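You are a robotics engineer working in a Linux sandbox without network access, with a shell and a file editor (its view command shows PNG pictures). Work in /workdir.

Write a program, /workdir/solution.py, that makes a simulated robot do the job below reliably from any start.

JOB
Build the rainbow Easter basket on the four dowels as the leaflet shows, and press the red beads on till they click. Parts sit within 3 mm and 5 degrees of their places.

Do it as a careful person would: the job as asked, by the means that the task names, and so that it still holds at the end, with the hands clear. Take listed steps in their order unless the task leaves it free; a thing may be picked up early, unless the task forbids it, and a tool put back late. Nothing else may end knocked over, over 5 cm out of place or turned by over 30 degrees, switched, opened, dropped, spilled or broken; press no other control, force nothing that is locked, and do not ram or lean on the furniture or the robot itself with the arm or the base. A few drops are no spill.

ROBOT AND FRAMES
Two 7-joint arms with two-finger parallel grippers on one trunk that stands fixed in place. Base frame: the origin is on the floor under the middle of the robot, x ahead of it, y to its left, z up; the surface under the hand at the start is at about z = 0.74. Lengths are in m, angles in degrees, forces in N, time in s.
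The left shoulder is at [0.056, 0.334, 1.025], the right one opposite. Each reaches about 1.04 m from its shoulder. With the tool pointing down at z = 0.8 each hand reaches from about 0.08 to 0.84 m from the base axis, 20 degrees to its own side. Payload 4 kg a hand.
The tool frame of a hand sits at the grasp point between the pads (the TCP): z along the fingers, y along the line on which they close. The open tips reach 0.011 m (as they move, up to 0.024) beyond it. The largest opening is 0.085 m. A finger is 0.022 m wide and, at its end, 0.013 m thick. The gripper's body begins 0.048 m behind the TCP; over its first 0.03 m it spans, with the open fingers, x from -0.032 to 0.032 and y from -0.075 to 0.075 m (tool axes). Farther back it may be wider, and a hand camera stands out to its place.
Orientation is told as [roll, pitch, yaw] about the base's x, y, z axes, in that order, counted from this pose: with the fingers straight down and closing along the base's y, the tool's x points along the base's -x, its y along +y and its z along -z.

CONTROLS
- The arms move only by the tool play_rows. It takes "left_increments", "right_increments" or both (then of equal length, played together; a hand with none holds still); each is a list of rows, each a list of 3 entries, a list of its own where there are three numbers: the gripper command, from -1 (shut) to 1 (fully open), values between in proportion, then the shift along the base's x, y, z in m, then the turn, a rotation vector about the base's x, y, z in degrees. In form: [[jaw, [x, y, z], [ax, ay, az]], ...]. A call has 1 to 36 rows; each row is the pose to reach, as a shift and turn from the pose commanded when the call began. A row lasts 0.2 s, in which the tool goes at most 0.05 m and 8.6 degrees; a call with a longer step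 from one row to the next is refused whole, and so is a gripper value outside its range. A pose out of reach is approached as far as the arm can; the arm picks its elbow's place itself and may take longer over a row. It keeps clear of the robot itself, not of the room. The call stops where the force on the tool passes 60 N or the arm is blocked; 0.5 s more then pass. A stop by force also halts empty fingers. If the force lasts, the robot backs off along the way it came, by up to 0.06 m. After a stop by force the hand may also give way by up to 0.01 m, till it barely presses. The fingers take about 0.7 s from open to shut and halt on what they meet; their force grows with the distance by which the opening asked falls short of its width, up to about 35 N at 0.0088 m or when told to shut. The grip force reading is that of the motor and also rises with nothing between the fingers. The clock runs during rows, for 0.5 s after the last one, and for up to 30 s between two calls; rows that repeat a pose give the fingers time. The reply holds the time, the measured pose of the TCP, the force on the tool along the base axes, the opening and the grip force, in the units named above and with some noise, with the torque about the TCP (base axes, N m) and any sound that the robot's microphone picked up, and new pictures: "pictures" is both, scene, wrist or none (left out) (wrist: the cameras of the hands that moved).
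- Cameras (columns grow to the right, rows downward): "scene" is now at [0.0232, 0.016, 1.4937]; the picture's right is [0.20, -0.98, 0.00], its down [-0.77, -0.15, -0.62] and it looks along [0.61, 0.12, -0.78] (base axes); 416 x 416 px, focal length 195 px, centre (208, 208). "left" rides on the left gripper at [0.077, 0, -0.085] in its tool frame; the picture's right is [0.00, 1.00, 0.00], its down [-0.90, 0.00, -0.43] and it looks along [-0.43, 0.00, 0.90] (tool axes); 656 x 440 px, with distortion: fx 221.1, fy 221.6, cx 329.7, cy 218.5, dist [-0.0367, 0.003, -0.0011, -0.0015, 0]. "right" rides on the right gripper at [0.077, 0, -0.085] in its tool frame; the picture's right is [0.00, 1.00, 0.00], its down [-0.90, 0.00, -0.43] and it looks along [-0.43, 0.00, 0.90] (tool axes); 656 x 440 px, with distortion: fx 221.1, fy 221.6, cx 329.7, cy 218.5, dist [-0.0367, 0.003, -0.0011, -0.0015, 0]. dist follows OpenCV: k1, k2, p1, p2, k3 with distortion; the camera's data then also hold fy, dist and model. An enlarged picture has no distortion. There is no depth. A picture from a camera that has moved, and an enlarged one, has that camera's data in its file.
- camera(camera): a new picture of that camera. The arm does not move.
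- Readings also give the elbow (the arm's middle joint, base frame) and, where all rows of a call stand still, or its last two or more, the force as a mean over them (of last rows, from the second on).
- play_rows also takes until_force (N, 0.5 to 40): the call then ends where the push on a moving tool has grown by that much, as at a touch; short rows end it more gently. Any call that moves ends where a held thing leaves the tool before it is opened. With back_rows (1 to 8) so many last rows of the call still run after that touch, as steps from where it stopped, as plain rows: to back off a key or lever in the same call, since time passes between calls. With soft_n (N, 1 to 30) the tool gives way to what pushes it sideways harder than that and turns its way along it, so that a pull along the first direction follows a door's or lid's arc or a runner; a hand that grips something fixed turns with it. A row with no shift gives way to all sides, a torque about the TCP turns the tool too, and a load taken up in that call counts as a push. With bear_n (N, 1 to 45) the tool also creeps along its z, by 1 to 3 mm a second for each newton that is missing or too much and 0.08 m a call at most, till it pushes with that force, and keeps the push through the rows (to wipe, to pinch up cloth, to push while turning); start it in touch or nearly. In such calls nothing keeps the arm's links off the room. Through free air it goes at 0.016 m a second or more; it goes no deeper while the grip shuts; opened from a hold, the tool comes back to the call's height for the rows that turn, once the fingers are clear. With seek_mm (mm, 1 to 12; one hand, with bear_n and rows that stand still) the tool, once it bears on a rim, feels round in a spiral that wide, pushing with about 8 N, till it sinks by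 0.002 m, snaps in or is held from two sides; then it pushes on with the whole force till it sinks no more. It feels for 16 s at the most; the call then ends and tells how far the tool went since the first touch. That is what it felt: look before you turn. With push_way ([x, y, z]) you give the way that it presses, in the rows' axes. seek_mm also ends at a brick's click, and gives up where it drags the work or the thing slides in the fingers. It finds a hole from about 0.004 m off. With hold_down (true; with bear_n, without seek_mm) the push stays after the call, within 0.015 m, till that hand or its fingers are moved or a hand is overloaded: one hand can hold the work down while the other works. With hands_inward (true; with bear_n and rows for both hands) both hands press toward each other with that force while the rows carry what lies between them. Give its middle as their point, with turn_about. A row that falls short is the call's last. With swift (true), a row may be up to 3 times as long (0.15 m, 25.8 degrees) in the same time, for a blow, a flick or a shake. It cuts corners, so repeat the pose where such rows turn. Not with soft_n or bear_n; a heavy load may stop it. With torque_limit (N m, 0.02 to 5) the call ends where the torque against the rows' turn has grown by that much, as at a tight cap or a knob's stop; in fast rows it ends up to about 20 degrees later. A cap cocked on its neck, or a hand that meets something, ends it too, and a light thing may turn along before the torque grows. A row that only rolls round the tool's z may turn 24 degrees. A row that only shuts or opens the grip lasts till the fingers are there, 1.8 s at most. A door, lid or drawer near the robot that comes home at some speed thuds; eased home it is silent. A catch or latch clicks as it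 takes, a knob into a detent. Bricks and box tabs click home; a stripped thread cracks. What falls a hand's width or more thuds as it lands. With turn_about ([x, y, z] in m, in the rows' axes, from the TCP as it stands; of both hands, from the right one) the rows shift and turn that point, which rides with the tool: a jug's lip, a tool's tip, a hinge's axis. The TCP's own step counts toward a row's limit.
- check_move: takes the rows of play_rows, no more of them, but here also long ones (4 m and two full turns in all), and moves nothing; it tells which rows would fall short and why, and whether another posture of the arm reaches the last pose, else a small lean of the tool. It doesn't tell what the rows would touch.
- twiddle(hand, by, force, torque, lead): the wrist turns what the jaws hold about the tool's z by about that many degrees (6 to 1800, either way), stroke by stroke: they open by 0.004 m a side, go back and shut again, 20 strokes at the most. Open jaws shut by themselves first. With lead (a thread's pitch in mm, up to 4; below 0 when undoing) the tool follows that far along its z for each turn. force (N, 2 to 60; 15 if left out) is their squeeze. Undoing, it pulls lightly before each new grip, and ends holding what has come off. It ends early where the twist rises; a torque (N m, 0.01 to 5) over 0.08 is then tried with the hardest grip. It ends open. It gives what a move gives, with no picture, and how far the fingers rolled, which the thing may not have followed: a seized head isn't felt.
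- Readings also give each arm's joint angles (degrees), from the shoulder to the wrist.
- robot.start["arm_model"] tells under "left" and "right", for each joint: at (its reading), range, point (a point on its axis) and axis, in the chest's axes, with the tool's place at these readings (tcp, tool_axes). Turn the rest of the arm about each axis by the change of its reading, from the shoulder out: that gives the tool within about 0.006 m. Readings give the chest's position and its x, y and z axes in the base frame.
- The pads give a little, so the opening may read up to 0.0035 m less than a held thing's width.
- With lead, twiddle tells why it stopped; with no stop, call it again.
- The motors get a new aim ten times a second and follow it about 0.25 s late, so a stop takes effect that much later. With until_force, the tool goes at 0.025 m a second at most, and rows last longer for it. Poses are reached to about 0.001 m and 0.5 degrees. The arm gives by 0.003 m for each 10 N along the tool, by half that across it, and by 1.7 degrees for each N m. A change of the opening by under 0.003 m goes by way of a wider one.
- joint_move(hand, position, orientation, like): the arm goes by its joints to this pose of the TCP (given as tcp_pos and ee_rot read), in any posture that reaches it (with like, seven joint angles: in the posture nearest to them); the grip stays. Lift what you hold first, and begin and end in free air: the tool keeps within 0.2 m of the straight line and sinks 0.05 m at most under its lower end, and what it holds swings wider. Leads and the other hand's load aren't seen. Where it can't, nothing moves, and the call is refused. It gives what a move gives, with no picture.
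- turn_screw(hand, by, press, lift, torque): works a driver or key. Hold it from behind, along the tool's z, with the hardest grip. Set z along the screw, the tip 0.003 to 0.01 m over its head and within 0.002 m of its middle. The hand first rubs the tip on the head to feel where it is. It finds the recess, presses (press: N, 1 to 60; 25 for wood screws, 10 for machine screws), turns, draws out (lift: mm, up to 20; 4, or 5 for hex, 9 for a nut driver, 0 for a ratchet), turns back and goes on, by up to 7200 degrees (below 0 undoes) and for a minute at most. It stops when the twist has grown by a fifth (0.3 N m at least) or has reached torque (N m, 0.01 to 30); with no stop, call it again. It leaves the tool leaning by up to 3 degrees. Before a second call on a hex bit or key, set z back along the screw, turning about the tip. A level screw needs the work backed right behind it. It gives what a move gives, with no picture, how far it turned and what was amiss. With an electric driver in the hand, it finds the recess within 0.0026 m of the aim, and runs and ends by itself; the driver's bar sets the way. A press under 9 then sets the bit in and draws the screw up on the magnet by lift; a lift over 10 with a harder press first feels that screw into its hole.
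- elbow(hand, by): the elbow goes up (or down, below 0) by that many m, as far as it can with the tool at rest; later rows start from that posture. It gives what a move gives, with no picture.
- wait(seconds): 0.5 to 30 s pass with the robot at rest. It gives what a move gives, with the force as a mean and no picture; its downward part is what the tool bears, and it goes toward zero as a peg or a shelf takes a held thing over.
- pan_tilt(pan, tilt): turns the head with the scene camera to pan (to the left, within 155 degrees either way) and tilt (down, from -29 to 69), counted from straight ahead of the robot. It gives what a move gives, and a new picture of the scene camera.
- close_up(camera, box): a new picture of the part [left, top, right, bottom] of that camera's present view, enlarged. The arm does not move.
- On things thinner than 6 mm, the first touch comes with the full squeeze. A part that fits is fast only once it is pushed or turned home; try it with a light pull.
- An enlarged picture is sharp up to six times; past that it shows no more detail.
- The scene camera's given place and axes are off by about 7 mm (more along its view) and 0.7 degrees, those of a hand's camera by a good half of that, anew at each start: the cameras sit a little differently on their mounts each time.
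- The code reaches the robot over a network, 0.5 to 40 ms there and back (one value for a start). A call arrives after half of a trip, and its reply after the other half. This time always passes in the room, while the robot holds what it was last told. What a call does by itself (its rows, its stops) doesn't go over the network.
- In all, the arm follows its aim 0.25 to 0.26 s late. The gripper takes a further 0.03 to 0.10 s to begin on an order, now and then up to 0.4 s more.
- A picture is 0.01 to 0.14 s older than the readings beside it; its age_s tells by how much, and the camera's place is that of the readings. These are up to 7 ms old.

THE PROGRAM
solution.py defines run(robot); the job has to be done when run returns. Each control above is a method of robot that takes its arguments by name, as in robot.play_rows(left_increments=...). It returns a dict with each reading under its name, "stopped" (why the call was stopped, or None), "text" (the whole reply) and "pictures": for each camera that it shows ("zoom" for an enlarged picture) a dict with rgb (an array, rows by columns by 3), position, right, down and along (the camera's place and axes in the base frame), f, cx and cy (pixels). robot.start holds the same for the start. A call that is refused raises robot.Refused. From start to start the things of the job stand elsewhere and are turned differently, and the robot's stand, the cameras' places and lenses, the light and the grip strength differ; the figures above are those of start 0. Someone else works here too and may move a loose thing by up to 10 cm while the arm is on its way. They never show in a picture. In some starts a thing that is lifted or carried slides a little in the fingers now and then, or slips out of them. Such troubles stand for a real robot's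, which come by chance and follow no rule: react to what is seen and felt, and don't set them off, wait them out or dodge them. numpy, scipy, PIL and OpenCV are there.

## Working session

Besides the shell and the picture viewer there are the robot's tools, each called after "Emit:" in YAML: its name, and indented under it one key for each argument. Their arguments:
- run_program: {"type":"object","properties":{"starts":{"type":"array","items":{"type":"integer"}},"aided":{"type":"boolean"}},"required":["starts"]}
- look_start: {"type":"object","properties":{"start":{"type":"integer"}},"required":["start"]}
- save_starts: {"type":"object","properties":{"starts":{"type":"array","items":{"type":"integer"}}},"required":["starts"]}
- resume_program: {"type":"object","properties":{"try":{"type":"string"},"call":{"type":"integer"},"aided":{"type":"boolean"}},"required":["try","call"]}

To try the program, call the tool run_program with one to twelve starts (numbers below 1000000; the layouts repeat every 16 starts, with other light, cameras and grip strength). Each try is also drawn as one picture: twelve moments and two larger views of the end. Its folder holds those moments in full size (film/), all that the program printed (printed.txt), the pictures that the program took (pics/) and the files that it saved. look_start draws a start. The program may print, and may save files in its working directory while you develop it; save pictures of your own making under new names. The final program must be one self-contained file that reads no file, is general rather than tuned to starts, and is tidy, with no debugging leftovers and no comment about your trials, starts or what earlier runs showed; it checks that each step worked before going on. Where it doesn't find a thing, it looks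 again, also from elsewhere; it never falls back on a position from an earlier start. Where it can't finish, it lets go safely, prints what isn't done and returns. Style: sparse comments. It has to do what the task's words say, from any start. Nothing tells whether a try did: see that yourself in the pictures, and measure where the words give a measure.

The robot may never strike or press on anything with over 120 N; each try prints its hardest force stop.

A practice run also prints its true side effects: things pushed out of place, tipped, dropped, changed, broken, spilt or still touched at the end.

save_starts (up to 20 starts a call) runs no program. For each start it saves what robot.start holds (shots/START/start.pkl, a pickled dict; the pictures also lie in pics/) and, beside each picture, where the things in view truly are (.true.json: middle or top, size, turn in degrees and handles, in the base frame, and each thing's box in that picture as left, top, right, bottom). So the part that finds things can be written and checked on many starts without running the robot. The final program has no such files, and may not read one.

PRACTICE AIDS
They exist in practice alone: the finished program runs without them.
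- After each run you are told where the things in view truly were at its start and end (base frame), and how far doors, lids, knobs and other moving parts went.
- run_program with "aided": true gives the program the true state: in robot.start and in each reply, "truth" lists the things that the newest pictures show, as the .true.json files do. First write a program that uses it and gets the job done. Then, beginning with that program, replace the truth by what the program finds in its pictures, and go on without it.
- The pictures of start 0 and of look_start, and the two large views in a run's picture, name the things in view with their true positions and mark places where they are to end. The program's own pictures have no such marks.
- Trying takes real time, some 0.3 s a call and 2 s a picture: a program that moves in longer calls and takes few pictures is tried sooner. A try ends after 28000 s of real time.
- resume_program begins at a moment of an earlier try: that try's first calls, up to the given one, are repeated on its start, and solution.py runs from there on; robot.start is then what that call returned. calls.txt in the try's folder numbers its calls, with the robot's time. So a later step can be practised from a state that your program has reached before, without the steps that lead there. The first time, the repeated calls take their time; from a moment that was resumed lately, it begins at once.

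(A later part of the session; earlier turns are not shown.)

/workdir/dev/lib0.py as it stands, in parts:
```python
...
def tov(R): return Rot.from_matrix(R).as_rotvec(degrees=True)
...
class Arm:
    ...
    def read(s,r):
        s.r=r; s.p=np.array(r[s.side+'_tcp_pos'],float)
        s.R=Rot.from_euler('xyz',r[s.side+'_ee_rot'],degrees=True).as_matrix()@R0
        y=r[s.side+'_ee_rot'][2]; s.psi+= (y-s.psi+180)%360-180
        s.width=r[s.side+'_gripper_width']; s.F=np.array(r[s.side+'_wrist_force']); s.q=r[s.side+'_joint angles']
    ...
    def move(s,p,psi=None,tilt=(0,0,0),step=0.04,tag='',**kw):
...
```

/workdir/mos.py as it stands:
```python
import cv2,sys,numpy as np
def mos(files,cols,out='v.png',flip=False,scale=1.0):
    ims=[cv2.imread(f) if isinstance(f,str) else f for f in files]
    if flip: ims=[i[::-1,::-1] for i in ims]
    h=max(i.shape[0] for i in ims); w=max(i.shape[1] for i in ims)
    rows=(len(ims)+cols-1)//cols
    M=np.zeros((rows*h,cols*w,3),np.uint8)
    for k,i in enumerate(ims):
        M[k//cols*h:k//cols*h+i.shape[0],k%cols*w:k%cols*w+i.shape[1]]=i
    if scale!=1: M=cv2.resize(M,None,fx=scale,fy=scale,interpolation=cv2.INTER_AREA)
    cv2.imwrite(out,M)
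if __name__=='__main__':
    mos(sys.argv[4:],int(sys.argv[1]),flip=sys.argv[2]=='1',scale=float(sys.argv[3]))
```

Emit:
run_program:
  starts: [0]
  aided: true

```text
start 0: the program ran to its end; ended at 75 s after 77 calls; force stops 0; side effects: none; picture: runs/004_start0/film.png
truly, at the start (base frame, m): dowel base middle [0.505, 0.126, 0.794], turned -90.0 degrees; basket slat middle [0.664, -0.252, 0.752], turned 53.0 degrees; basket slat middle [0.555, 0.326, 0.752], turned -88.0 degrees; basket slat middle [0.665, -0.073, 0.752], turned -90.0 degrees; basket slat middle [0.657, 0.242, 0.752], turned -171.0 degrees; basket slat middle [0.467, 0.527, 0.752], turned -147.0 degrees; basket slat middle [0.611, -0.074, 0.752], turned -92.0 degrees; basket slat middle [0.638, 0.519, 0.752], turned 19.0 degrees; basket slat middle [0.719, -0.073, 0.752], turned -88.0 degrees; basket slat middle [0.509, -0.284, 0.752], turned -3.0 degrees; basket slat middle [0.466, 0.321, 0.752], turned 58.0 degrees; basket slat middle [0.542, -0.034, 0.752], turned -59.0 degrees; basket slat middle [0.65, 0.401, 0.752], turned -97.0 degrees; basket hoop middle [0.712, 0.114, 0.792], turned -69.0 degrees; wooden bead middle [0.605, 0.335, 0.757], turned -150.0 degrees; wooden bead middle [0.692, 0.433, 0.757], turned 69.0 degrees
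truly, at the end (base frame, m): dowel base middle [0.505, 0.126, 0.794], turned -90.0 degrees; basket slat middle [0.664, -0.252, 0.752], turned 53.0 degrees; basket slat middle [0.558, 0.378, 0.752], turned -88.0 degrees; basket slat middle [0.665, -0.073, 0.752], turned -90.0 degrees; basket slat middle [0.657, 0.242, 0.752], turned -171.0 degrees; basket slat middle [0.467, 0.527, 0.752], turned -147.0 degrees; basket slat middle [0.611, -0.074, 0.752], turned -92.0 degrees; basket slat middle [0.638, 0.519, 0.752], turned 19.0 degrees; basket slat middle [0.719, -0.073, 0.752], turned -88.0 degrees; basket slat middle [0.509, -0.284, 0.752], turned -3.0 degrees; basket slat middle [0.466, 0.321, 0.752], turned 58.0 degrees; basket slat middle [0.542, -0.034, 0.752], turned -59.0 degrees; basket slat middle [0.65, 0.401, 0.752], turned -97.0 degrees; basket hoop middle [0.712, 0.114, 0.792], turned -69.0 degrees; wooden bead middle [0.605, 0.335, 0.757], turned -150.0 degrees; wooden bead middle [0.692, 0.433, 0.757], turned 69.0 degrees
=0.0 gf=29.0 F=[ 0.1 -0.4  0.5] T=[0.0, 0.02, -0.01] q=[-27.8, 44.3, -21.5, 102.3, 24.6, 38.0, 82.1] stop=None ["left joints allow a turn about the tool's z of: [130.0, -330.0]"]
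 t=66.0 rt=1.2 p=[0.5107 0.4406 0.7896] rot=[-0.1, 0.0, 90.1] w=0.0 gf=28.6 F=[-0.2 -0.2 -0.6] T=[-0.03, 0.03, 0.04] q=[-28.6, 42.6, -22.6, 101.4, 23.6, 40.6, 83.1] stop=None ["left joints allow a turn about the tool's z of: [130.0, -330.0]"]
grip t=67.1 rt=0.8 p=[0.5108 0.4407 0.7897] rot=[-0.1, 0.0, 90.1] w=0.0319 gf=0.0 F=[-0.1  0.8  0.9] T=[-0.01, 0.02, 0.0] q=[-28.6, 42.6, -22.6, 101.4, 23.6, 40.6, 83.1] stop=None ["left joints allow a turn about the tool's z of: [130.0, -330.0]"]
 t=68.4 rt=1.3 p=[0.5539 0.3246 0.8512] rot=[0.0, -0.1, 91.9] w=0.0319 gf=0.2 F=[-0.1 -0.4  0. ] T=[-0.05, -0.03, 0.0] q=[-14.4, 39.6, -24.2, 92.2, 19.3, 52.4, 71.4] stop=None ["left joints allow a turn about the tool's z of: [140.0, -310.0]"]
pic 14 above rt=1.4
 t=69.7 rt=1.3 p=[0.5557 0.3242 0.7798] rot=[-0.2, 0.0, 91.8] w=0.0319 gf=0.7 F=[0.5 0.9 3. ] T=[0.01, -0.03, -0.02] q=[-12.6, 46.1, -21.2, 95.2, 22.5, 42.7, 68.9] stop=None ["left joints allow a turn about the tool's z of: [140.0, -310.0]"]
pic 15 down rt=1.6
grip t=70.8 rt=2.2 p=[0.5568 0.324  0.7807] rot=[-0.1, 0.1, 91.7] w=0.0001 gf=27.1 F=[ 1.8 -0.2  5.3] T=[0.02, -0.08, 0.01] q=[-12.6, 46.2, -21.3, 94.9, 22.4, 43.0, 69.1] stop=None ["left joints allow a turn about the tool's z of: [140.0, -310.0]"]
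pic 16 gripped rt=1.4
 t=72.0 rt=1.6 p=[0.5515 0.3269 0.8852] rot=[0.0, 0.1, 92.2] w=0.0001 gf=27.2 F=[-0.4 -0.4 -0.6] T=[-0.01, 0.03, -0.03] q=[-15.6, 36.6, -25.4, 90.5, 17.7, 57.0, 72.6] stop=None ["left joints allow a turn about the tool's z of: [140.0, -310.0]"]
pic 17 held rt=1.7
pic 18 heldz rt=1.4
 t=73.7 rt=1.5 p=[0.5634 0.1277 0.8881] rot=[0.4, -0.2, 90.2] w=0.0001 gf=28.0 F=[ 0.9  0.3 -0.4] T=[-0.08, 0.03, -0.01] q=[8.3, 42.4, -24.7, 78.2, 18.3, 63.7, 54.3] stop=None ["left joints allow a turn about the tool's z of: [150.0, -280.0]"]
 t=74.6 rt=0.8 p=[0.5608 0.1267 0.8759] rot=[-0.3, 0.4, 90.1] w=0.0001 gf=27.5 F=[ 0.2 -0.3  0.1] T=[-0.02, -0.01, 0.01] q=[8.1, 42.5, -24.6, 80.8, 18.7, 60.3, 53.8] stop=None ["left joints allow a turn about the tool's z of: [150.0, -280.0]"]
 t=75.3 rt=0.7 p=[0.5601 0.1259 0.8742] rot=[0.3, -0.3, 89.8] w=0.0001 gf=27.5 F=[ 0.1  0.6 -0.3] T=[0.02, -0.01, 0.03] q=[8.6, 43.1, -24.4, 79.8, 18.9, 61.5, 53.8] stop=None ["left joints allow a turn about the tool's z of: [150.0, -280.0]"]
pic 19 over rt=1.8
```

```bash
cd /workdir; cut -c1-250 runs/004_start0/printed.txt | sed 's/\["left joints.*//' | head -75; ls runs/004_start0
```

```text
[{'name': 'dowel base', 'centre': [0.505, 0.126, 0.794], 'size': [0.15, 0.15, 0.091], 'yaw': -90.0, 'tilt': 0, 'foot_top_z': [0.748, 0.839]}, {'name': 'basket slat', 'centre': [0.664, -0.252, 0.752], 'size': [0.14, 0.018, 0.009], 'yaw': 53.0, 'tilt':
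 t=1.8 rt=1.2 p=[ 0.4479 -0.2994  1.0488] rot=[0.2, 0.0, 0.0] w=0.0852 gf=0.0 F=[-0.7 -0.1  1. ] T=[0.0, -0.02, 0.0] q=[-6.5, 12.3, -13.3, 92.5, 2.7, 75.6, 172.9] stop=None ["right joints allow a turn about the tool's z of: [360.0, 0.0]"]
 t=4.0 rt=1.4 p=[0.5305 0.1351 0.9064] rot=[-0.1, 0.0, 20.1] w=0.0851 gf=0.1 F=[ 0.6  0.5 -1. ] T=[-0.03, -0.01, 0.01] q=[-7.2, 46.1, -55.0, 84.4, 38.9, 69.8, 106.9] stop=None 
 t=5.8 rt=1.0 p=[0.5306 0.135  0.9063] rot=[0.0, 0.0, 20.0] w=0.0851 gf=0.0 F=[0.2 0.2 0.6] T=[-0.01, 0.0, 0.01] q=[-7.1, 46.1, -54.9, 84.4, 38.9, 69.9, 106.9] stop=None 
pic 0 cal rt=1.3
pic 1 calz rt=1.0
 t=8.1 rt=1.5 p=[0.5081 0.1578 0.9069] rot=[0.1, 0.1, 90.0] w=0.0851 gf=0.1 F=[ 0.4 -0.4 -0.1] T=[-0.01, -0.01, 0.01] q=[-3.3, 36.9, -39.1, 90.8, 25.3, 61.6, 47.5] stop=None 
 t=9.8 rt=0.5 p=[0.5082 0.158  0.9066] rot=[0.2, 0.1, 89.8] w=0.0851 gf=0.0 F=[-0.2 -0.7  0. ] T=[0.05, -0.01, 0.01] q=[-3.3, 36.9, -39.2, 90.8, 25.4, 61.6, 47.6] stop=None 
pic 2 cal rt=1.4
pic 3 calz rt=0.9
 t=11.3 rt=0.9 p=[0.5054 0.2205 0.8982] rot=[0.0, 24.9, 90.1] w=0.0851 gf=0.0 F=[ 0.7 -0.1 -0.3] T=[0.01, -0.02, 0.01] q=[-36.3, 42.4, -54.3, 100.3, 11.6, 48.1, 74.1] stop=None 
 t=13.1 rt=0.5 p=[0.5054 0.2203 0.8982] rot=[0.1, 24.8, 90.1] w=0.0851 gf=0.1 F=[ 1.5  1.1 -0.1] T=[-0.05, 0.01, 0.01] q=[-36.2, 42.4, -54.2, 100.3, 11.6, 48.2, 74.0] stop=None 
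pic 4 cal rt=1.3
pic 5 calz rt=0.9
 t=16.6 rt=2.1 p=[0.4736 0.1255 0.9063] rot=[-0.3, 0.2, -179.9] w=0.0851 gf=0.2 F=[ 0.9 -1.1 -0.8] T=[0.04, -0.03, -0.01] q=[17.2, 29.6, -13.6, 95.5, 8.5, 55.8, -34.0] stop=None 
 t=18.3 rt=0.5 p=[0.4735 0.1255 0.9052] rot=[-0.3, 0.2, -179.9] w=0.0851 gf=0.1 F=[ 0.6  0.1 -0.5] T=[-0.02, -0.01, 0.0] q=[17.2, 29.7, -13.6, 95.6, 8.5, 55.7, -34.0] stop=None 
pic 6 cal rt=1.3
pic 7 calz rt=0.9
 t=19.8 rt=1.0 p=[0.4111 0.1262 0.8996] rot=[0.4, 24.9, -179.7] w=0.0851 gf=0.0 F=[ 0.5  0.4 -0.7] T=[0.0, 0.01, 0.0] q=[47.5, 15.1, 6.3, 127.8, 39.9, 22.9, -77.1] stop=None 
 t=21.5 rt=0.5 p=[0.4109 0.1257 0.8994] rot=[0.3, 24.9, -179.7] w=0.0851 gf=0.1 F=[0.6 0.  0.1] T=[-0.02, -0.03, -0.01] q=[47.7, 15.1, 6.3, 127.8, 39.9, 23.0, -77.2] stop=None 
pic 8 cal rt=1.3
pic 9 calz rt=0.9
 t=25.1 rt=2.1 p=[0.505  0.0977 0.9653] rot=[0.1, 0.3, -90.2] w=0.0851 gf=0.1 F=[-0.4 -0.6 -0.6] T=[-0.01, 0.04, 0.0] q=[35.1, 29.9, 12.1, 81.9, -6.2, 68.9, -112.1] stop=None 
 t=26.8 rt=0.6 p=[0.5048 0.0976 0.9653] rot=[0.1, 0.2, -90.4] w=0.0851 gf=0.1 F=[0.3 0.1 0.4] T=[0.0, 0.05, -0.03] q=[35.1, 29.9, 12.1, 82.0, -6.2, 68.8, -112.0] stop=None 
pic 10 cal rt=1.4
pic 11 calz rt=0.9
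 t=30.4 rt=2.2 p=[0.4746 0.192  0.912 ] rot=[25.0, -0.2, 180.0] w=0.0851 gf=0.0 F=[ 0.3 -0.7  0.2] T=[0.0, -0.02, 0.01] q=[-13.4, 27.5, -19.9, 106.0, -21.5, 48.3, 10.1] stop=None 
 t=32.1 rt=0.5 p=[0.4748 0.192  0.9119] rot=[24.7, -0.2, -179.9] w=0.0851 gf=0.1 F=[ 0.  -0.1 -0.5] T=[0.02, 0.02, -0.03] q=[-13.1, 27.4, -19.7, 106.0, -21.3, 48.2, 9.8] stop=None 
pic 12 cal rt=1.7
pic 13 calz rt=0.9
 t=35.6 rt=2.3 p=[0.501  0.4226 0.8982] rot=[0.0, 0.2, 89.8] w=0.0851 gf=0.0 F=[-0.1 -1.1  0.3] T=[0.08, 0.02, -0.03] q=[-30.8, 31.3, -27.9, 97.8, 17.0, 55.1, 86.7] stop=None 
grip t=36.3 rt=1.0 p=[0.5008 0.4228 0.8978] rot=[0.0, 0.2, 90.0] w=0.0851 gf=0.1 F=[-0.5 -0.3  0.9] T=[-0.02, 0.0, -0.03] q=[-30.8, 31.4, -27.8, 97.8, 17.0, 55.1, 86.6] stop=None 
 t=37.5 rt=0.9 p=[0.5118 0.4392 0.7848] rot=[0.1, -0.2, 90.0] w=0.0851 gf=0.2 F=[-0.3 -0.4 -0.3] T=[0.02, -0.03, -0.01] q=[-27.8, 43.2, -21.9, 101.3, 23.7, 40.2, 82.9] stop=None 
touch t=41.0 rt=3.0 p=[0.5089 0.4388 0.7589] rot=[0.0, -0.3, 90.0] w=0.0851 gf=0.1 F=[-0.1  0.   0.9] T=[0.02, 0.02, 0.02] q=[-26.8, 45.6, -20.2, 102.8, 25.3, 36.1, 81.5] stop=stopped in row 15 (left hand): the force on the tool changed by as much as
 t=42.2 rt=3.2 p=[0.5089 0.4387 0.7589] rot=[-0.1, -0.3, 90.0] w=0.0851 gf=0.1 F=[ 0.4 -0.2  0.3] T=[0.03, 0.02, 0.01] q=[-26.8, 45.6, -20.2, 102.8, 25.3, 36.0, 81.4] stop=None 
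 t=43.0 rt=0.8 p=[0.5104 0.4425 0.7902] rot=[-0.1, 0.2, 89.9] w=0.0851 gf=0.2 F=[ 0.5 -0.3 -0.4] T=[-0.02, 0.05, -0.02] q=[-29.1, 42.6, -22.8, 101.3, 23.4, 40.7, 83.9] stop=None 
grip t=44.1 rt=0.7 p=[0.5095 0.4417 0.7902] rot=[0.0, 0.2, 89.9] w=0.0396 gf=0.2 F=[-0.2  0.   0. ] T=[0.01, 0.0, 0.0] q=[-29.1, 42.6, -22.8, 101.4, 23.3, 40.7, 83.9] stop=None 
 t=44.8 rt=0.6 p=[0.509  0.4403 0.7845] rot=[0.1, 0.2, 89.9] w=0.0396 gf=0.0 F=[-0.4 -0.4  0.2] T=[0.0, 0.02, 0.02] q=[-28.7, 43.1, -22.4, 101.8, 23.6, 39.9, 83.4] stop=None 
touch t=47.1 rt=2.4 p=[0.5098 0.4384 0.7705] rot=[0.0, 0.2, 89.9] w=0.0396 gf=0.1 F=[ 0.1 -0.4  0.7] T=[0.01, -0.01, 0.0] q=[-27.8, 44.6, -21.6, 102.1, 24.4, 38.0, 82.5] stop=stopped in row 9 (left hand): the force on the tool changed by as much as w
 t=48.2 rt=3.1 p=[0.5099 0.4384 0.7705] rot=[0.0, 0.2, 89.9] w=0.0396 gf=0.0 F=[ 0.3 -0.9 -0.6] T=[-0.01, 0.0, 0.03] q=[-27.8, 44.6, -21.6, 102.1, 24.4, 38.0, 82.5] stop=None 
 t=48.9 rt=1.1 p=[0.5106 0.4397 0.7901] rot=[0.0, -0.3, 90.4] w=0.0396 gf=0.1 F=[-0.7  0.1  0.3] T=[0.03, -0.01, 0.02] q=[-28.1, 42.5, -22.2, 101.4, 23.5, 40.7, 82.7] stop=None 
grip t=49.8 rt=0.7 p=[0.5107 0.4397 0.7902] rot=[0.0, -0.3, 90.4] w=0.0277 gf=0.1 F=[-0.5 -0.9 -0.1] T=[0.04, 0.0, -0.01] q=[-28.1, 42.5, -22.3, 101.4, 23.5, 40.7, 82.7] stop=None 
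 t=50.5 rt=0.6 p=[0.51   0.4399 0.7841] rot=[0.0, 0.3, 89.9] w=0.0277 gf=0.1 F=[ 0.8  0.8 -0.5] T=[-0.03, -0.02, 0.05] q=[-28.6, 43.2, -22.5, 101.7, 23.7, 39.8, 83.4] stop=None 
touch t=52.7 rt=2.4 p=[0.51   0.4399 0.7716] rot=[0.0, 0.2, 89.9] w=0.0277 gf=0.1 F=[-0.2 -0.7  0.4] T=[-0.05, 0.02, 0.01] q=[-28.1, 44.5, -21.7, 102.1, 24.4, 38.1, 82.7] stop=stopped in row 8 (left hand): the force on the tool changed by as much as 
 t=53.8 rt=3.2 p=[0.51   0.4398 0.7716] rot=[-0.1, 0.2, 89.9] w=0.0277 gf=0.2 F=[ 0.7  0.  -0.1] T=[0.0, 0.01, 0.01] q=[-28.1, 44.5, -21.7, 102.1, 24.4, 38.1, 82.7] stop=None 
 t=54.5 rt=1.2 p=[0.5104 0.439  0.7899] rot=[0.0, -0.3, 89.9] w=0.0277 gf=0.1 F=[-0.3  0.5 -0.1] T=[0.0, 0.0, -0.01] q=[-28.1, 42.5, -22.4, 101.6, 23.7, 40.6, 82.9] stop=None 
grip t=55.4 rt=0.7 p=[0.5104 0.4391 0.7899] rot=[0.0, -0.3, 89.9] w=0.0179 gf=0.1 F=[ 0.   0.6 -0.1] T=[-0.02, 0.02, 0.01] q=[-28.1, 42.5, -22.4, 101.6, 23.7, 40.6, 82.9] stop=None 
 t=56.1 rt=0.6 p=[0.5105 0.4403 0.785 ] rot=[0.0, -0.3, 89.9] w=0.0179 gf=0.2 F=[0.3 0.3 0.7] T=[-0.03, -0.01, -0.04] q=[-28.1, 43.0, -22.1, 101.6, 24.0, 40.0, 82.8] stop=None 
touch t=58.5 rt=2.6 p=[0.5086 0.4417 0.7721] rot=[-0.1, 0.2, 89.9] w=0.0179 gf=0.0 F=[-0.7  0.2  0.4] T=[-0.02, -0.02, 0.02] q=[-28.5, 44.3, -21.7, 102.3, 24.5, 38.0, 82.9] stop=stopped in row 9 (left hand): the force on the tool changed by as much a
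 t=59.6 rt=3.4 p=[0.5085 0.4417 0.7721] rot=[-0.1, 0.2, 89.9] w=0.0179 gf=0.1 F=[1.  0.4 0.3] T=[-0.01, 0.0, 0.0] q=[-28.5, 44.3, -21.7, 102.3, 24.5, 38.0, 82.9] stop=None 
 t=60.4 rt=1.2 p=[0.5096 0.4407 0.7901] rot=[0.2, 0.0, 90.3] w=0.0179 gf=0.1 F=[0.1 0.9 0.5] T=[-0.07, 0.01, -0.01] q=[-28.6, 42.6, -22.5, 101.3, 23.4, 41.0, 83.1] stop=None 
grip t=61.3 rt=0.8 p=[0.5097 0.4395 0.7889] rot=[0.2, 0.0, 90.3] w=0.0 gf=27.7 F=[-0.4 -0.7 -1.1] T=[0.04, 0.02, 0.03] q=[-28.5, 42.7, -22.5, 101.4, 23.5, 40.9, 83.0] stop=None 
 t=62.0 rt=0.6 p=[0.5095 0.4409 0.7855] rot=[0.2, 0.0, 89.7] w=0.0 gf=28.6 F=[ 0.7 -0.1  0. ] T=[-0.01, 0.01, 0.01] q=[-28.6, 43.1, -22.5, 101.5, 23.8, 40.4, 83.4] stop=None 
touch t=64.1 rt=2.5 p=[0.5092 0.4392 0.7719] rot=[0.0, 0.0, 90.1] w=0.0 gf=28.0 F=[-0.1  0.7  1.8] T=[-0.01, -0.01, 0.0] q=[-27.8, 44.3, -21.5, 102.3, 24.6, 38.0, 82.1] stop=stopped in row 8 (left hand): the force on the tool changed by as much as wa
 t=65.2 rt=3.4 p=[0.5093 0.4393 0.7719] rot=[-0.1, -0.1, 90.1] w=0.0 gf=29.0 F=[ 0.1 -0.4  0.5] T=[0.0, 0.02, -0.01] q=[-27.8, 44.3, -21.5, 102.3, 24.6, 38.0, 82.1] stop=None 
 t=66.0 rt=1.2 p=[0.5107 0.4406 0.7896] rot=[-0.1, 0.0, 90.1] w=0.0 gf=28.6 F=[-0.2 -0.2 -0.6] T=[-0.03, 0.03, 0.04] q=[-28.6, 42.6, -22.6, 101.4, 23.6, 40.6, 83.1] stop=None 
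grip t=67.1 rt=0.8 p=[0.5108 0.4407 0.7897] rot=[-0.1, 0.0, 90.1] w=0.0319 gf=0.0 F=[-0.1  0.8  0.9] T=[-0.01, 0.02, 0.0] q=[-28.6, 42.6, -22.6, 101.4, 23.6, 40.6, 83.1] stop=None 
 t=68.4 rt=1.3 p=[0.5539 0.3246 0.8512] rot=[0.0, -0.1, 91.9] w=0.0319 gf=0.2 F=[-0.1 -0.4  0. ] T=[-0.05, -0.03, 0.0] q=[-14.4, 39.6, -24.2, 92.2, 19.3, 52.4, 71.4] stop=None 
pic 14 above rt=1.4
 t=69.7 rt=1.3 p=[0.5557 0.3242 0.7798] rot=[-0.2, 0.0, 91.8] w=0.0319 gf=0.7 F=[0.5 0.9 3. ] T=[0.01, -0.03, -0.02] q=[-12.6, 46.1, -21.2, 95.2, 22.5, 42.7, 68.9] stop=None 
pic 15 down rt=1.6
grip t=70.8 rt=2.2 p=[0.5568 0.324  0.7807] rot=[-0.1, 0.1, 91.7] w=0.0001 gf=27.1 F=[ 1.8 -0.2  5.3] T=[0.02, -0.08, 0.01] q=[-12.6, 46.2, -21.3, 94.9, 22.4, 43.0, 69.1] stop=None 
pic 16 gripped rt=1.4
 t=72.0 rt=1.6 p=[0.5515 0.3269 0.8852] rot=[0.0, 0.1, 92.2] w=0.0001 gf=27.2 F=[-0.4 -0.4 -0.6] T=[-0.01, 0.03, -0.03] q=[-15.6, 36.6, -25.4, 90.5, 17.7, 57.0, 72.6] stop=None 
pic 17 held rt=1.7
pic 18 heldz rt=1.4
 t=73.7 rt=1.5 p=[0.5634 0.1277 0.8881] rot=[0.4, -0.2, 90.2] w=0.0001 gf=28.0 F=[ 0.9  0.3 -0.4] T=[-0.08, 0.03, -0.01] q=[8.3, 42.4, -24.7, 78.2, 18.3, 63.7, 54.3] stop=None 
 t=74.6 rt=0.8 p=[0.5608 0.1267 0.8759] rot=[-0.3, 0.4, 90.1] w=0.0001 gf=27.5 F=[ 0.2 -0.3  0.1] T=[-0.02, -0.01, 0.01] q=[8.1, 42.5, -24.6, 80.8, 18.7, 60.3, 53.8] stop=None 
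 t=75.3 rt=0.7 p=[0.5601 0.1259 0.8742] rot=[0.3, -0.3, 89.8] w=0.0001 gf=27.5 F=[ 0.1  0.6 -0.3] T=[0.02, -0.01, 0.03] q=[8.6, 43.1, -24.4, 79.8, 18.9, 61.5, 53.8] stop=None 
pic 19 over rt=1.8
calls.txt
film
film.png
log.pkl
pics
printed.txt
solution.py
```

```bash
cd /workdir; python3 -c "
import pickle,numpy as np
from mos import mos
L=pickle.load(open('runs/004_start0/log.pkl','rb'))
print(L[0]['keys'])
for p in L:
    Rc=np.array([p['right'],p['down'],p['along']]).T
    print(p['tag'],np.round(p['R'].T@(p['position']-p['p']),4),np.round((p['R'].T@Rc).ravel(),4),p['age_s'],p['rgb'].shape,p['f'],p['cx'],p['cy'])
mos([L[i]['rgb'][...,::-1] for i in (14,15,16,17,18,19)],2)
"
```

```text
['stopped', 'text', 'taken', 'truth', 'pictures']
cal [ 0.077   0.0002 -0.0838] [ 2.000e-03 -9.024e-01 -4.310e-01  1.000e+00  1.700e-03  1.100e-03
 -1.000e-04 -4.309e-01  9.023e-01] 0.038 (440, 656, 3) 221.1 329.7 218.5
calz [ 0.077   0.0002 -0.0838] [ 2.000e-03 -9.024e-01 -4.310e-01  1.000e+00  1.700e-03  1.100e-03
 -1.000e-04 -4.309e-01  9.023e-01] 0.025 (444, 656, 3) 425.2 329.8 339.2
cal [ 0.0765  0.     -0.0837] [ 1.800e-03 -9.024e-01 -4.311e-01  1.000e+00  1.800e-03  4.000e-04
  4.000e-04 -4.311e-01  9.024e-01] 0.029 (440, 656, 3) 221.1 329.7 218.5
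calz [ 0.0765  0.     -0.0837] [ 1.800e-03 -9.024e-01 -4.311e-01  1.000e+00  1.800e-03  4.000e-04
  4.000e-04 -4.311e-01  9.024e-01] 0.016 (444, 656, 3) 425.2 329.8 339.2
cal [ 0.0764  0.0002 -0.0841] [ 1.700e-03 -9.027e-01 -4.303e-01  1.000e+00  1.900e-03  0.000e+00
  9.000e-04 -4.303e-01  9.027e-01] 0.025 (440, 656, 3) 221.1 329.7 218.5
calz [ 0.0764  0.0002 -0.0841] [ 1.700e-03 -9.027e-01 -4.303e-01  1.000e+00  1.900e-03  0.000e+00
  9.000e-04 -4.303e-01  9.027e-01] 0.045 (444, 656, 3) 425.2 329.8 339.2
cal [ 0.0768 -0.     -0.084 ] [ 9.000e-04 -9.028e-01 -4.299e-01  1.000e+00  8.000e-04  7.000e-04
 -1.000e-04 -4.300e-01  9.028e-01] 0.032 (440, 656, 3) 221.1 329.7 218.5
calz [ 0.0768 -0.     -0.084 ] [ 9.000e-04 -9.028e-01 -4.299e-01  1.000e+00  8.000e-04  7.000e-04
 -1.000e-04 -4.300e-01  9.028e-01] 0.042 (444, 656, 3) 425.2 329.8 339.2
cal [ 0.0765 -0.0001 -0.0839] [ 3.000e-04 -9.026e-01 -4.304e-01  1.000e+00  8.000e-04 -1.100e-03
  1.300e-03 -4.304e-01  9.026e-01] 0.017 (440, 656, 3) 221.1 329.7 218.5
calz [ 0.0765 -0.0001 -0.0839] [ 3.000e-04 -9.026e-01 -4.304e-01  1.000e+00  8.000e-04 -1.100e-03
  1.300e-03 -4.304e-01  9.026e-01] 0.037 (444, 656, 3) 425.2 329.8 339.2
cal [ 0.077  -0.0001 -0.0838] [ 1.800e-03 -9.032e-01 -4.292e-01  1.000e+00  1.700e-03  7.000e-04
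  2.000e-04 -4.293e-01  9.032e-01] 0.045 (440, 656, 3) 221.1 329.7 218.5
calz [ 0.077  -0.0001 -0.0838] [ 1.800e-03 -9.032e-01 -4.292e-01  1.000e+00  1.700e-03  7.000e-04
  2.000e-04 -4.293e-01  9.032e-01] 0.021 (444, 656, 3) 425.2 329.8 339.2
cal [ 0.0767 -0.0001 -0.0841] [ 3.000e-04 -9.030e-01 -4.297e-01  9.999e-01  3.000e-04 -2.000e-04
  4.000e-04 -4.297e-01  9.029e-01] 0.042 (440, 656, 3) 221.1 329.7 218.5
calz [ 0.0767 -0.0001 -0.0841] [ 2.000e-04 -9.030e-01 -4.297e-01  9.999e-01  3.000e-04 -2.000e-04
  4.000e-04 -4.297e-01  9.029e-01] 0.019 (444, 656, 3) 425.2 329.8 339.2
above [ 0.0767  0.0001 -0.0839] [ 6.0000e-04 -9.0290e-01 -4.2990e-01  1.0001e+00  5.0000e-04  7.0000e-04
 -5.0000e-04 -4.2990e-01  9.0290e-01] 0.036 (440, 656, 3) 221.1 329.7 218.5
down [ 0.0767  0.0003 -0.0839] [ 9.000e-04 -9.027e-01 -4.303e-01  1.000e+00  4.000e-04  1.100e-03
 -9.000e-04 -4.304e-01  9.027e-01] 0.036 (440, 656, 3) 221.1 329.7 218.5
gripped [ 0.077  0.    -0.084] [ 1.700e-03 -9.024e-01 -4.309e-01  1.000e+00  1.800e-03  4.000e-04
  4.000e-04 -4.310e-01  9.023e-01] 0.036 (440, 656, 3) 221.1 329.7 218.5
held [ 0.0765 -0.0001 -0.0839] [ 1.6000e-03 -9.0220e-01 -4.3130e-01  1.0001e+00  1.5000e-03  4.0000e-04
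  3.0000e-04 -4.3130e-01  9.0210e-01] 0.036 (440, 656, 3) 221.1 329.7 218.5
heldz [ 0.0766 -0.0002 -0.084 ] [ 1.6000e-03 -9.0220e-01 -4.3130e-01  1.0001e+00  1.6000e-03  4.0000e-04
  4.0000e-04 -4.3130e-01  9.0210e-01] 0.022 (444, 656, 3) 384.6 330.2 209.5
over [ 0.0767  0.0002 -0.084 ] [ 2.100e-03 -9.024e-01 -4.310e-01  1.000e+00  1.700e-03  1.200e-03
 -4.000e-04 -4.310e-01  9.024e-01] 0.031 (440, 656, 3) 221.1 329.7 218.5
```

View /workdir/v.png

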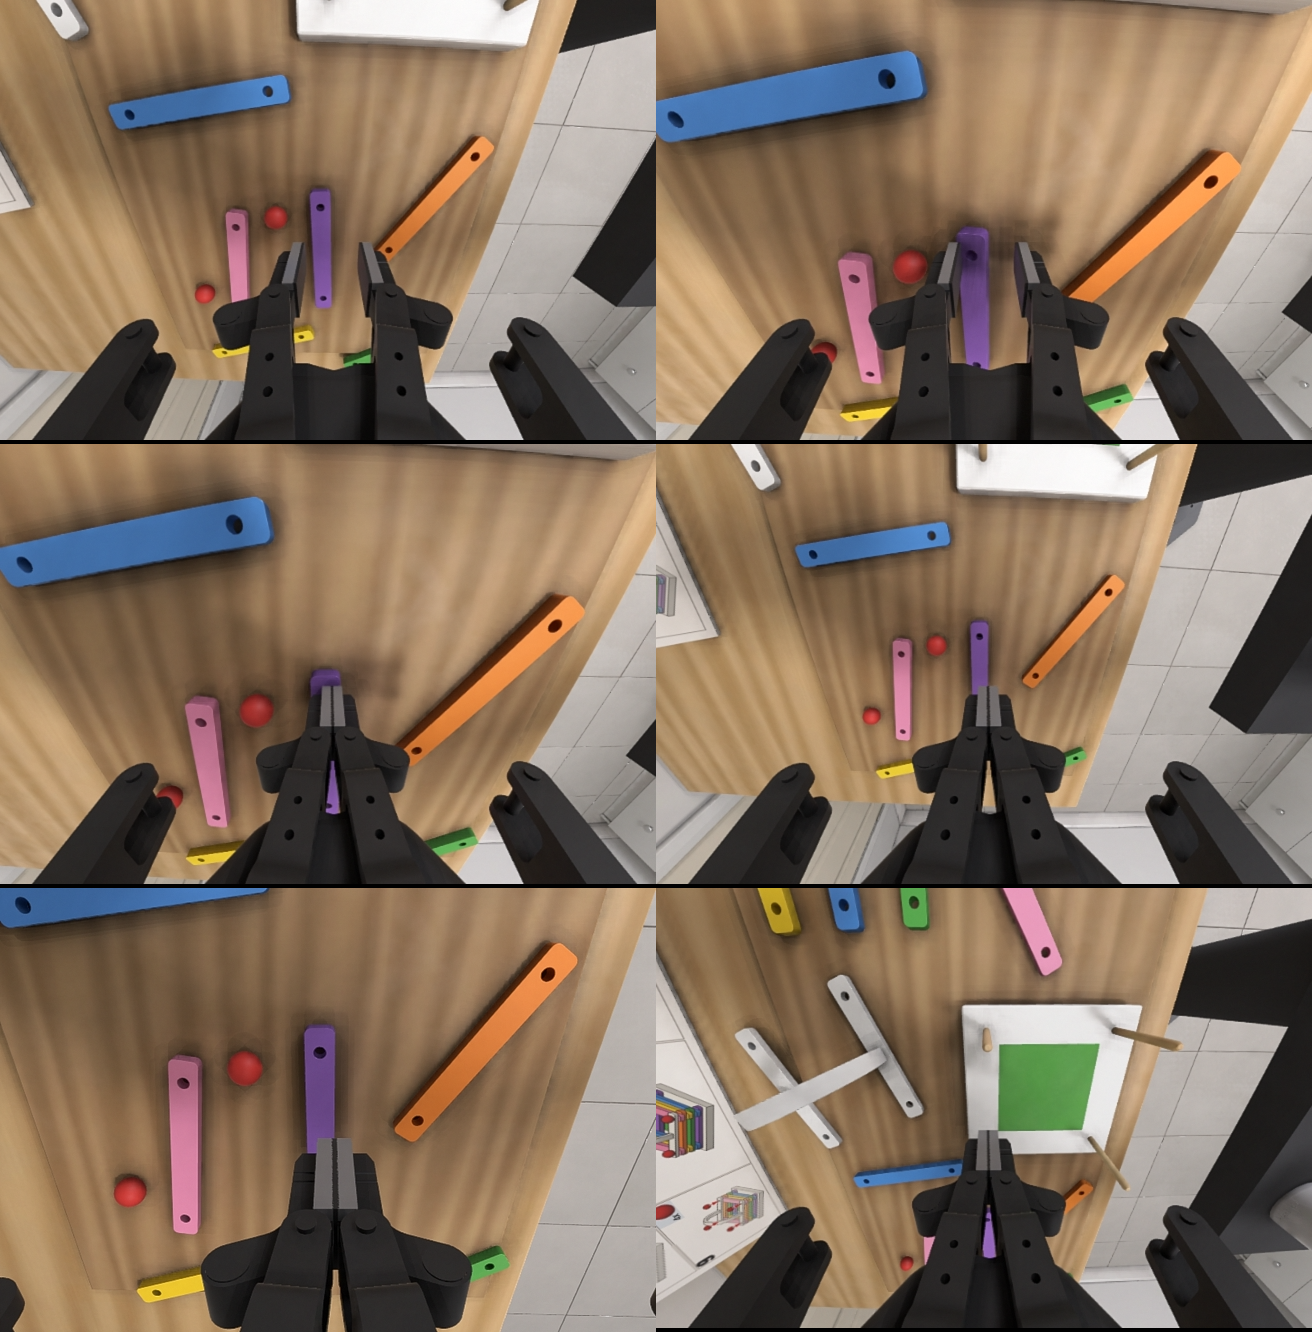

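```bash
cd /workdir; python3 -c "
import pickle,numpy as np
from scipy.spatial.transform import Rotation as Rot
R0=np.diag([-1.,1,-1])
for s in range(16):
  d=pickle.load(open(f'shots/{s}/start.pkl','rb'))
  o=[]
  for c in ('left','right'):
    p=d['pictures'][c];R=Rot.from_euler('xyz',d[c+'_ee_rot'],degrees=True).as_matrix()@R0
    Rc=np.array([p['right'],p['down'],p['along']]).T
    o+=[np.round(R.T@(p['position']-d[c+'_tcp_pos']),4),np.round((R.T@Rc).ravel()[[0,2,5,6]],4),p['f'],p['cx'],p['cy']]
  print(*o)
"
cat dev/lib0.py > solution.py; cat >> solution.py <<'E'
def run(robot):
    L=Arm(robot,'left')
    L.move([0.5,0.2,0.92],90)
    c=np.zeros(6); p0=L.p.copy(); R=L.R.copy()
    def step(d,n=1,hold=0,**kw):
        d=np.array(d,float); c[:]+=d
        rows=[[1,list(d[:3]*1e-3*(i+1)/n),list(d[3:]*(i+1)/n)] for i in range(n)]
        rows+=[rows[-1]]*hold
        r=robot.play_rows(left_increments=rows,**kw); L.read(r)
        m=np.r_[(L.p-p0)*1e3,tov(L.R@R.T)]
        print('d',d,'err',np.round(m-c,2),'t',r['time_s'])
    np.set_printoptions(suppress=True,linewidth=200)
    for i in range(4): step([0]*6)
    for ax in (0,1,2,3,5):
        for v in (0.3,0.3,0.3,-0.3,-0.3,-0.3,1,-1):
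            d=[0]*6; d[ax]=v; step(d)
    for i in range(3):
        step([0,0,-30,0,0,0],3); step([0]*6); step([0,0,30,0,0,0],3); step([0]*6)
    for i in range(3):
        step([0,0,-10,0,0,0],5,2); step([0,0,-10,0,0,0],5,2,until_force=3);  step([0,0,20,0,0,0],5,2)
E
```

```text
[ 0.0769  0.0001 -0.084 ] [ 0.0014 -0.4294  0.001  -0.0005] 221.1 329.7 218.5 [ 0.0768  0.0003 -0.0845] [ 0.0009 -0.4302  0.0008 -0.0005] 221.1 329.7 218.5
[ 0.0758  0.0002 -0.0817] [-4.000e-04 -4.295e-01  1.000e-04 -3.000e-04] 221.1 329.7 218.5 [ 0.0771  0.     -0.0846] [ 1.100e-03 -4.295e-01  7.000e-04 -2.000e-04] 221.1 329.7 218.5
[ 0.0769  0.     -0.0839] [-0.0009 -0.4304 -0.0018  0.0014] 221.1 329.7 218.5 [ 0.0768  0.0003 -0.0845] [ 2.000e-04 -4.309e-01 -6.000e-04  8.000e-04] 221.1 329.7 218.5
[ 0.0765  0.0002 -0.0838] [-2.000e-04 -4.305e-01 -1.700e-03  1.700e-03] 221.1 329.7 218.5 [ 0.0766 -0.0003 -0.0847] [-2.000e-04 -4.299e-01 -9.000e-04  1.000e-03] 221.1 329.7 218.5
[ 0.0769 -0.0003 -0.0838] [-3.000e-04 -4.307e-01 -3.000e-04  2.000e-04] 221.1 329.7 218.5 [ 0.0772 -0.0001 -0.0846] [-4.000e-04 -4.309e-01 -4.000e-04  2.000e-04] 221.1 329.7 218.5
[ 0.0769 -0.0003 -0.0839] [-2.000e-04 -4.299e-01  2.000e-04 -3.000e-04] 221.1 329.7 218.5 [ 0.0772 -0.0002 -0.0847] [-1.000e-04 -4.306e-01 -1.000e-04  0.000e+00] 221.1 329.7 218.5
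[ 0.0768  0.     -0.0838] [-0.0006 -0.4303 -0.0008  0.0006] 221.1 329.7 218.5 [ 0.0766  0.0001 -0.0849] [-0.0007 -0.4299 -0.0012  0.001 ] 221.1 329.7 218.5
[ 0.0766  0.0003 -0.0822] [-4.000e-04 -4.307e-01  5.000e-04 -7.000e-04] 221.1 329.7 218.5 [ 0.0765  0.0002 -0.0846] [-3.000e-04 -4.311e-01  7.000e-04 -1.000e-03] 221.1 329.7 218.5
[ 0.0767 -0.0004 -0.0837] [-3.00e-04 -4.29e-01 -8.00e-04  8.00e-04] 221.1 329.7 218.5 [ 0.077  -0.0002 -0.0847] [-2.000e-04 -4.293e-01 -7.000e-04  6.000e-04] 221.1 329.7 218.5
[ 0.0765  0.     -0.0842] [ 5.000e-04 -4.313e-01  5.000e-04 -3.000e-04] 221.1 329.7 218.5 [ 0.0767 -0.0004 -0.0847] [ 4.000e-04 -4.316e-01  7.000e-04 -5.000e-04] 221.1 329.7 218.5
[ 0.0768  0.0002 -0.084 ] [-0.0012 -0.4287  0.0017 -0.0025] 221.1 329.7 218.5 [ 0.0766  0.     -0.0846] [-0.0008 -0.4299  0.002  -0.0027] 221.1 329.7 218.5
[ 0.0763  0.0001 -0.0831] [-2.000e-04 -4.312e-01 -1.000e-04  0.000e+00] 221.1 329.7 218.5 [ 0.0768  0.0001 -0.0846] [ 0.000e+00 -4.313e-01  4.000e-04 -5.000e-04] 221.1 329.7 218.5
[ 0.0766 -0.0002 -0.0839] [-0.0006 -0.4315 -0.0011  0.0008] 221.1 329.7 218.5 [ 0.0769 -0.0004 -0.0847] [-4.000e-04 -4.306e-01 -1.500e-03  1.400e-03] 221.1 329.7 218.5
[ 0.0765  0.0002 -0.0839] [-0.0018 -0.4296 -0.0008  0.    ] 221.1 329.7 218.5 [ 0.0768 -0.0002 -0.0847] [-1.000e-03 -4.294e-01  3.000e-04 -9.000e-04] 221.1 329.7 218.5
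[ 0.0771  0.0003 -0.084 ] [-1.000e-04 -4.319e-01 -1.000e-04  0.000e+00] 221.1 329.7 218.5 [ 0.0768  0.0005 -0.0847] [ 9.000e-04 -4.307e-01  0.000e+00  4.000e-04] 221.1 329.7 218.5
[ 0.077   0.0002 -0.0841] [ 1.000e-04 -4.306e-01 -3.000e-04  4.000e-04] 221.1 329.7 218.5 [ 0.0768  0.0002 -0.0845] [-0.0011 -0.4313 -0.0015  0.0012] 221.1 329.7 218.5
```

Emit:
run_program:
  starts: [0]

```text
start 0: the program ran to its end; ended at 63 s after 66 calls; force stops 0; side effects: none; picture: runs/005_start0/film.png
truly, at the start (base frame, m): dowel base middle [0.505, 0.126, 0.794], turned -90.0 degrees; basket slat middle [0.664, -0.252, 0.752], turned 53.0 degrees; basket slat middle [0.555, 0.326, 0.752], turned -88.0 degrees; basket slat middle [0.665, -0.073, 0.752], turned -90.0 degrees; basket slat middle [0.657, 0.242, 0.752], turned -171.0 degrees; basket slat middle [0.467, 0.527, 0.752], turned -147.0 degrees; basket slat middle [0.611, -0.074, 0.752], turned -92.0 degrees; basket slat middle [0.638, 0.519, 0.752], turned 19.0 degrees; basket slat middle [0.719, -0.073, 0.752], turned -88.0 degrees; basket slat middle [0.509, -0.284, 0.752], turned -3.0 degrees; basket slat middle [0.466, 0.321, 0.752], turned 58.0 degrees; basket slat middle [0.542, -0.034, 0.752], turned -59.0 degrees; basket slat middle [0.65, 0.401, 0.752], turned -97.0 degrees; basket hoop middle [0.712, 0.114, 0.792], turned -69.0 degrees; wooden bead middle [0.605, 0.335, 0.757], turned -150.0 degrees; wooden bead middle [0.692, 0.433, 0.757], turned 69.0 degrees
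truly, at the end (base frame, m): dowel base middle [0.505, 0.126, 0.794], turned -90.0 degrees; basket slat middle [0.664, -0.252, 0.752], turned 53.0 degrees; basket slat middle [0.555, 0.326, 0.752], turned -88.0 degrees; basket slat middle [0.665, -0.073, 0.752], turned -90.0 degrees; basket slat middle [0.657, 0.242, 0.752], turned -171.0 degrees; basket slat middle [0.467, 0.527, 0.752], turned -147.0 degrees; basket slat middle [0.611, -0.074, 0.752], turned -92.0 degrees; basket slat middle [0.638, 0.519, 0.752], turned 19.0 degrees; basket slat middle [0.719, -0.073, 0.752], turned -88.0 degrees; basket slat middle [0.509, -0.284, 0.752], turned -3.0 degrees; basket slat middle [0.466, 0.321, 0.752], turned 58.0 degrees; basket slat middle [0.542, -0.034, 0.752], turned -59.0 degrees; basket slat middle [0.65, 0.401, 0.752], turned -97.0 degrees; basket hoop middle [0.712, 0.114, 0.792], turned -69.0 degrees; wooden bead middle [0.605, 0.335, 0.757], turned -150.0 degrees; wooden bead middle [0.692, 0.433, 0.757], turned 69.0 degrees
 err [ 0.1 -2.7  0.7 -0.4 -0.  -0.2] t 25.1
d [ 0.   0.   0.  -0.3  0.   0. ] err [ 0.1 -2.7  0.7 -0.1 -0.  -0.2] t 25.8
d [ 0.   0.   0.  -0.3  0.   0. ] err [ 0.2 -1.6  1.6 -0.2 -0.1 -0.2] t 26.6
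d [ 0.   0.   0.  -0.3  0.   0. ] err [ 0.1 -1.9  0.7 -0.  -0.2 -0.2] t 27.3
d [0. 0. 0. 1. 0. 0.] err [ 0.  -1.6  0.7 -0.3 -0.  -0.2] t 28.1
d [ 0.  0.  0. -1.  0.  0.] err [ 0.1 -1.9  0.4 -0.  -0.1 -0.2] t 28.8
d [0.  0.  0.  0.  0.  0.3] err [ 0.  -1.9  0.5  0.  -0.1 -0. ] t 29.5
d [0.  0.  0.  0.  0.  0.3] err [ 0.  -1.8  0.5  0.  -0.1 -0.3] t 30.2
d [0.  0.  0.  0.  0.  0.3] err [ 0.1 -1.8  0.4  0.  -0.1 -0.1] t 30.9
d [ 0.   0.   0.   0.   0.  -0.3] err [ 0.  -1.7  0.3  0.  -0.1  0.2] t 31.6
d [ 0.   0.   0.   0.   0.  -0.3] err [ 0.  -1.6  0.3  0.  -0.1 -0. ] t 32.3
d [ 0.   0.   0.   0.   0.  -0.3] err [ 0.  -1.7  0.2  0.  -0.1  0.3] t 33.0
d [0. 0. 0. 0. 0. 1.] err [ 0.  -1.7  0.2  0.  -0.1 -0.2] t 33.8
d [ 0.  0.  0.  0.  0. -1.] err [ 0.1 -1.8  0.6  0.  -0.2 -0. ] t 34.5
d [  0.   0. -30.   0.   0.   0.] err [-1.4 -2.2  0.4  0.  -0.1 -0. ] t 35.6
d [0. 0. 0. 0. 0. 0.] err [-1.4 -2.2  0.4  0.  -0.2 -0. ] t 36.3
d [ 0.  0. 30.  0.  0.  0.] err [-1.7 -2.5  1.2  0.  -0.2 -0. ] t 37.4
d [0. 0. 0. 0. 0. 0.] err [-1.7 -2.6  0.7  0.  -0.1 -0. ] t 38.1
d [  0.   0. -30.   0.   0.   0.] err [-1.  -2.2  0.2  0.  -0.2 -0. ] t 39.2
d [0. 0. 0. 0. 0. 0.] err [-1.3 -2.2  0.3  0.  -0.1 -0. ] t 40.0
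d [ 0.  0. 30.  0.  0.  0.] err [-0.9 -2.  -0.2 -0.1 -0.2 -0. ] t 41.1
d [0. 0. 0. 0. 0. 0.] err [-0.9 -2.  -0.7  0.  -0.1 -0. ] t 41.8
d [  0.   0. -30.   0.   0.   0.] err [-0.5 -1.6 -0.1  0.  -0.1 -0. ] t 42.9
d [0. 0. 0. 0. 0. 0.] err [-0.5 -1.4  0.2  0.  -0.1 -0. ] t 43.6
d [ 0.  0. 30.  0.  0.  0.] err [-1.5 -2.7  0.4  0.  -0.2 -0. ] t 44.7
d [0. 0. 0. 0. 0. 0.] err [-1.6 -2.6  0.   0.  -0.1 -0. ] t 45.5
d [  0.   0. -10.   0.   0.   0.] err [-0.9 -1.8  0.1  0.  -0.1 -0. ] t 47.4
d [  0.   0. -10.   0.   0.   0.] err [-0.9 -2.2  0.7  0.  -0.1 -0. ] t 49.3
d [ 0.  0. 20.  0.  0.  0.] err [ 0.4 -1.4  1.1  0.  -0.2 -0. ] t 51.2
d [  0.   0. -10.   0.   0.   0.] err [ 0.3 -2.4  0.8  0.  -0.1 -0. ] t 53.1
d [  0.   0. -10.   0.   0.   0.] err [-1.  -2.3 -0.1  0.  -0.1 -0. ] t 55.0
d [ 0.  0. 20.  0.  0.  0.] err [-0.6 -1.3  0.4  0.  -0.2 -0. ] t 57.0
d [  0.   0. -10.   0.   0.   0.] err [-0.9 -1.5  1.   0.  -0.1 -0. ] t 58.9
d [  0.   0. -10.   0.   0.   0.] err [-2.  -3.1  1.3  0.  -0.1 -0. ] t 60.8
d [ 0.  0. 20.  0.  0.  0.] err [-0.7 -1.6  0.8  0.  -0.2 -0. ] t 62.7
```

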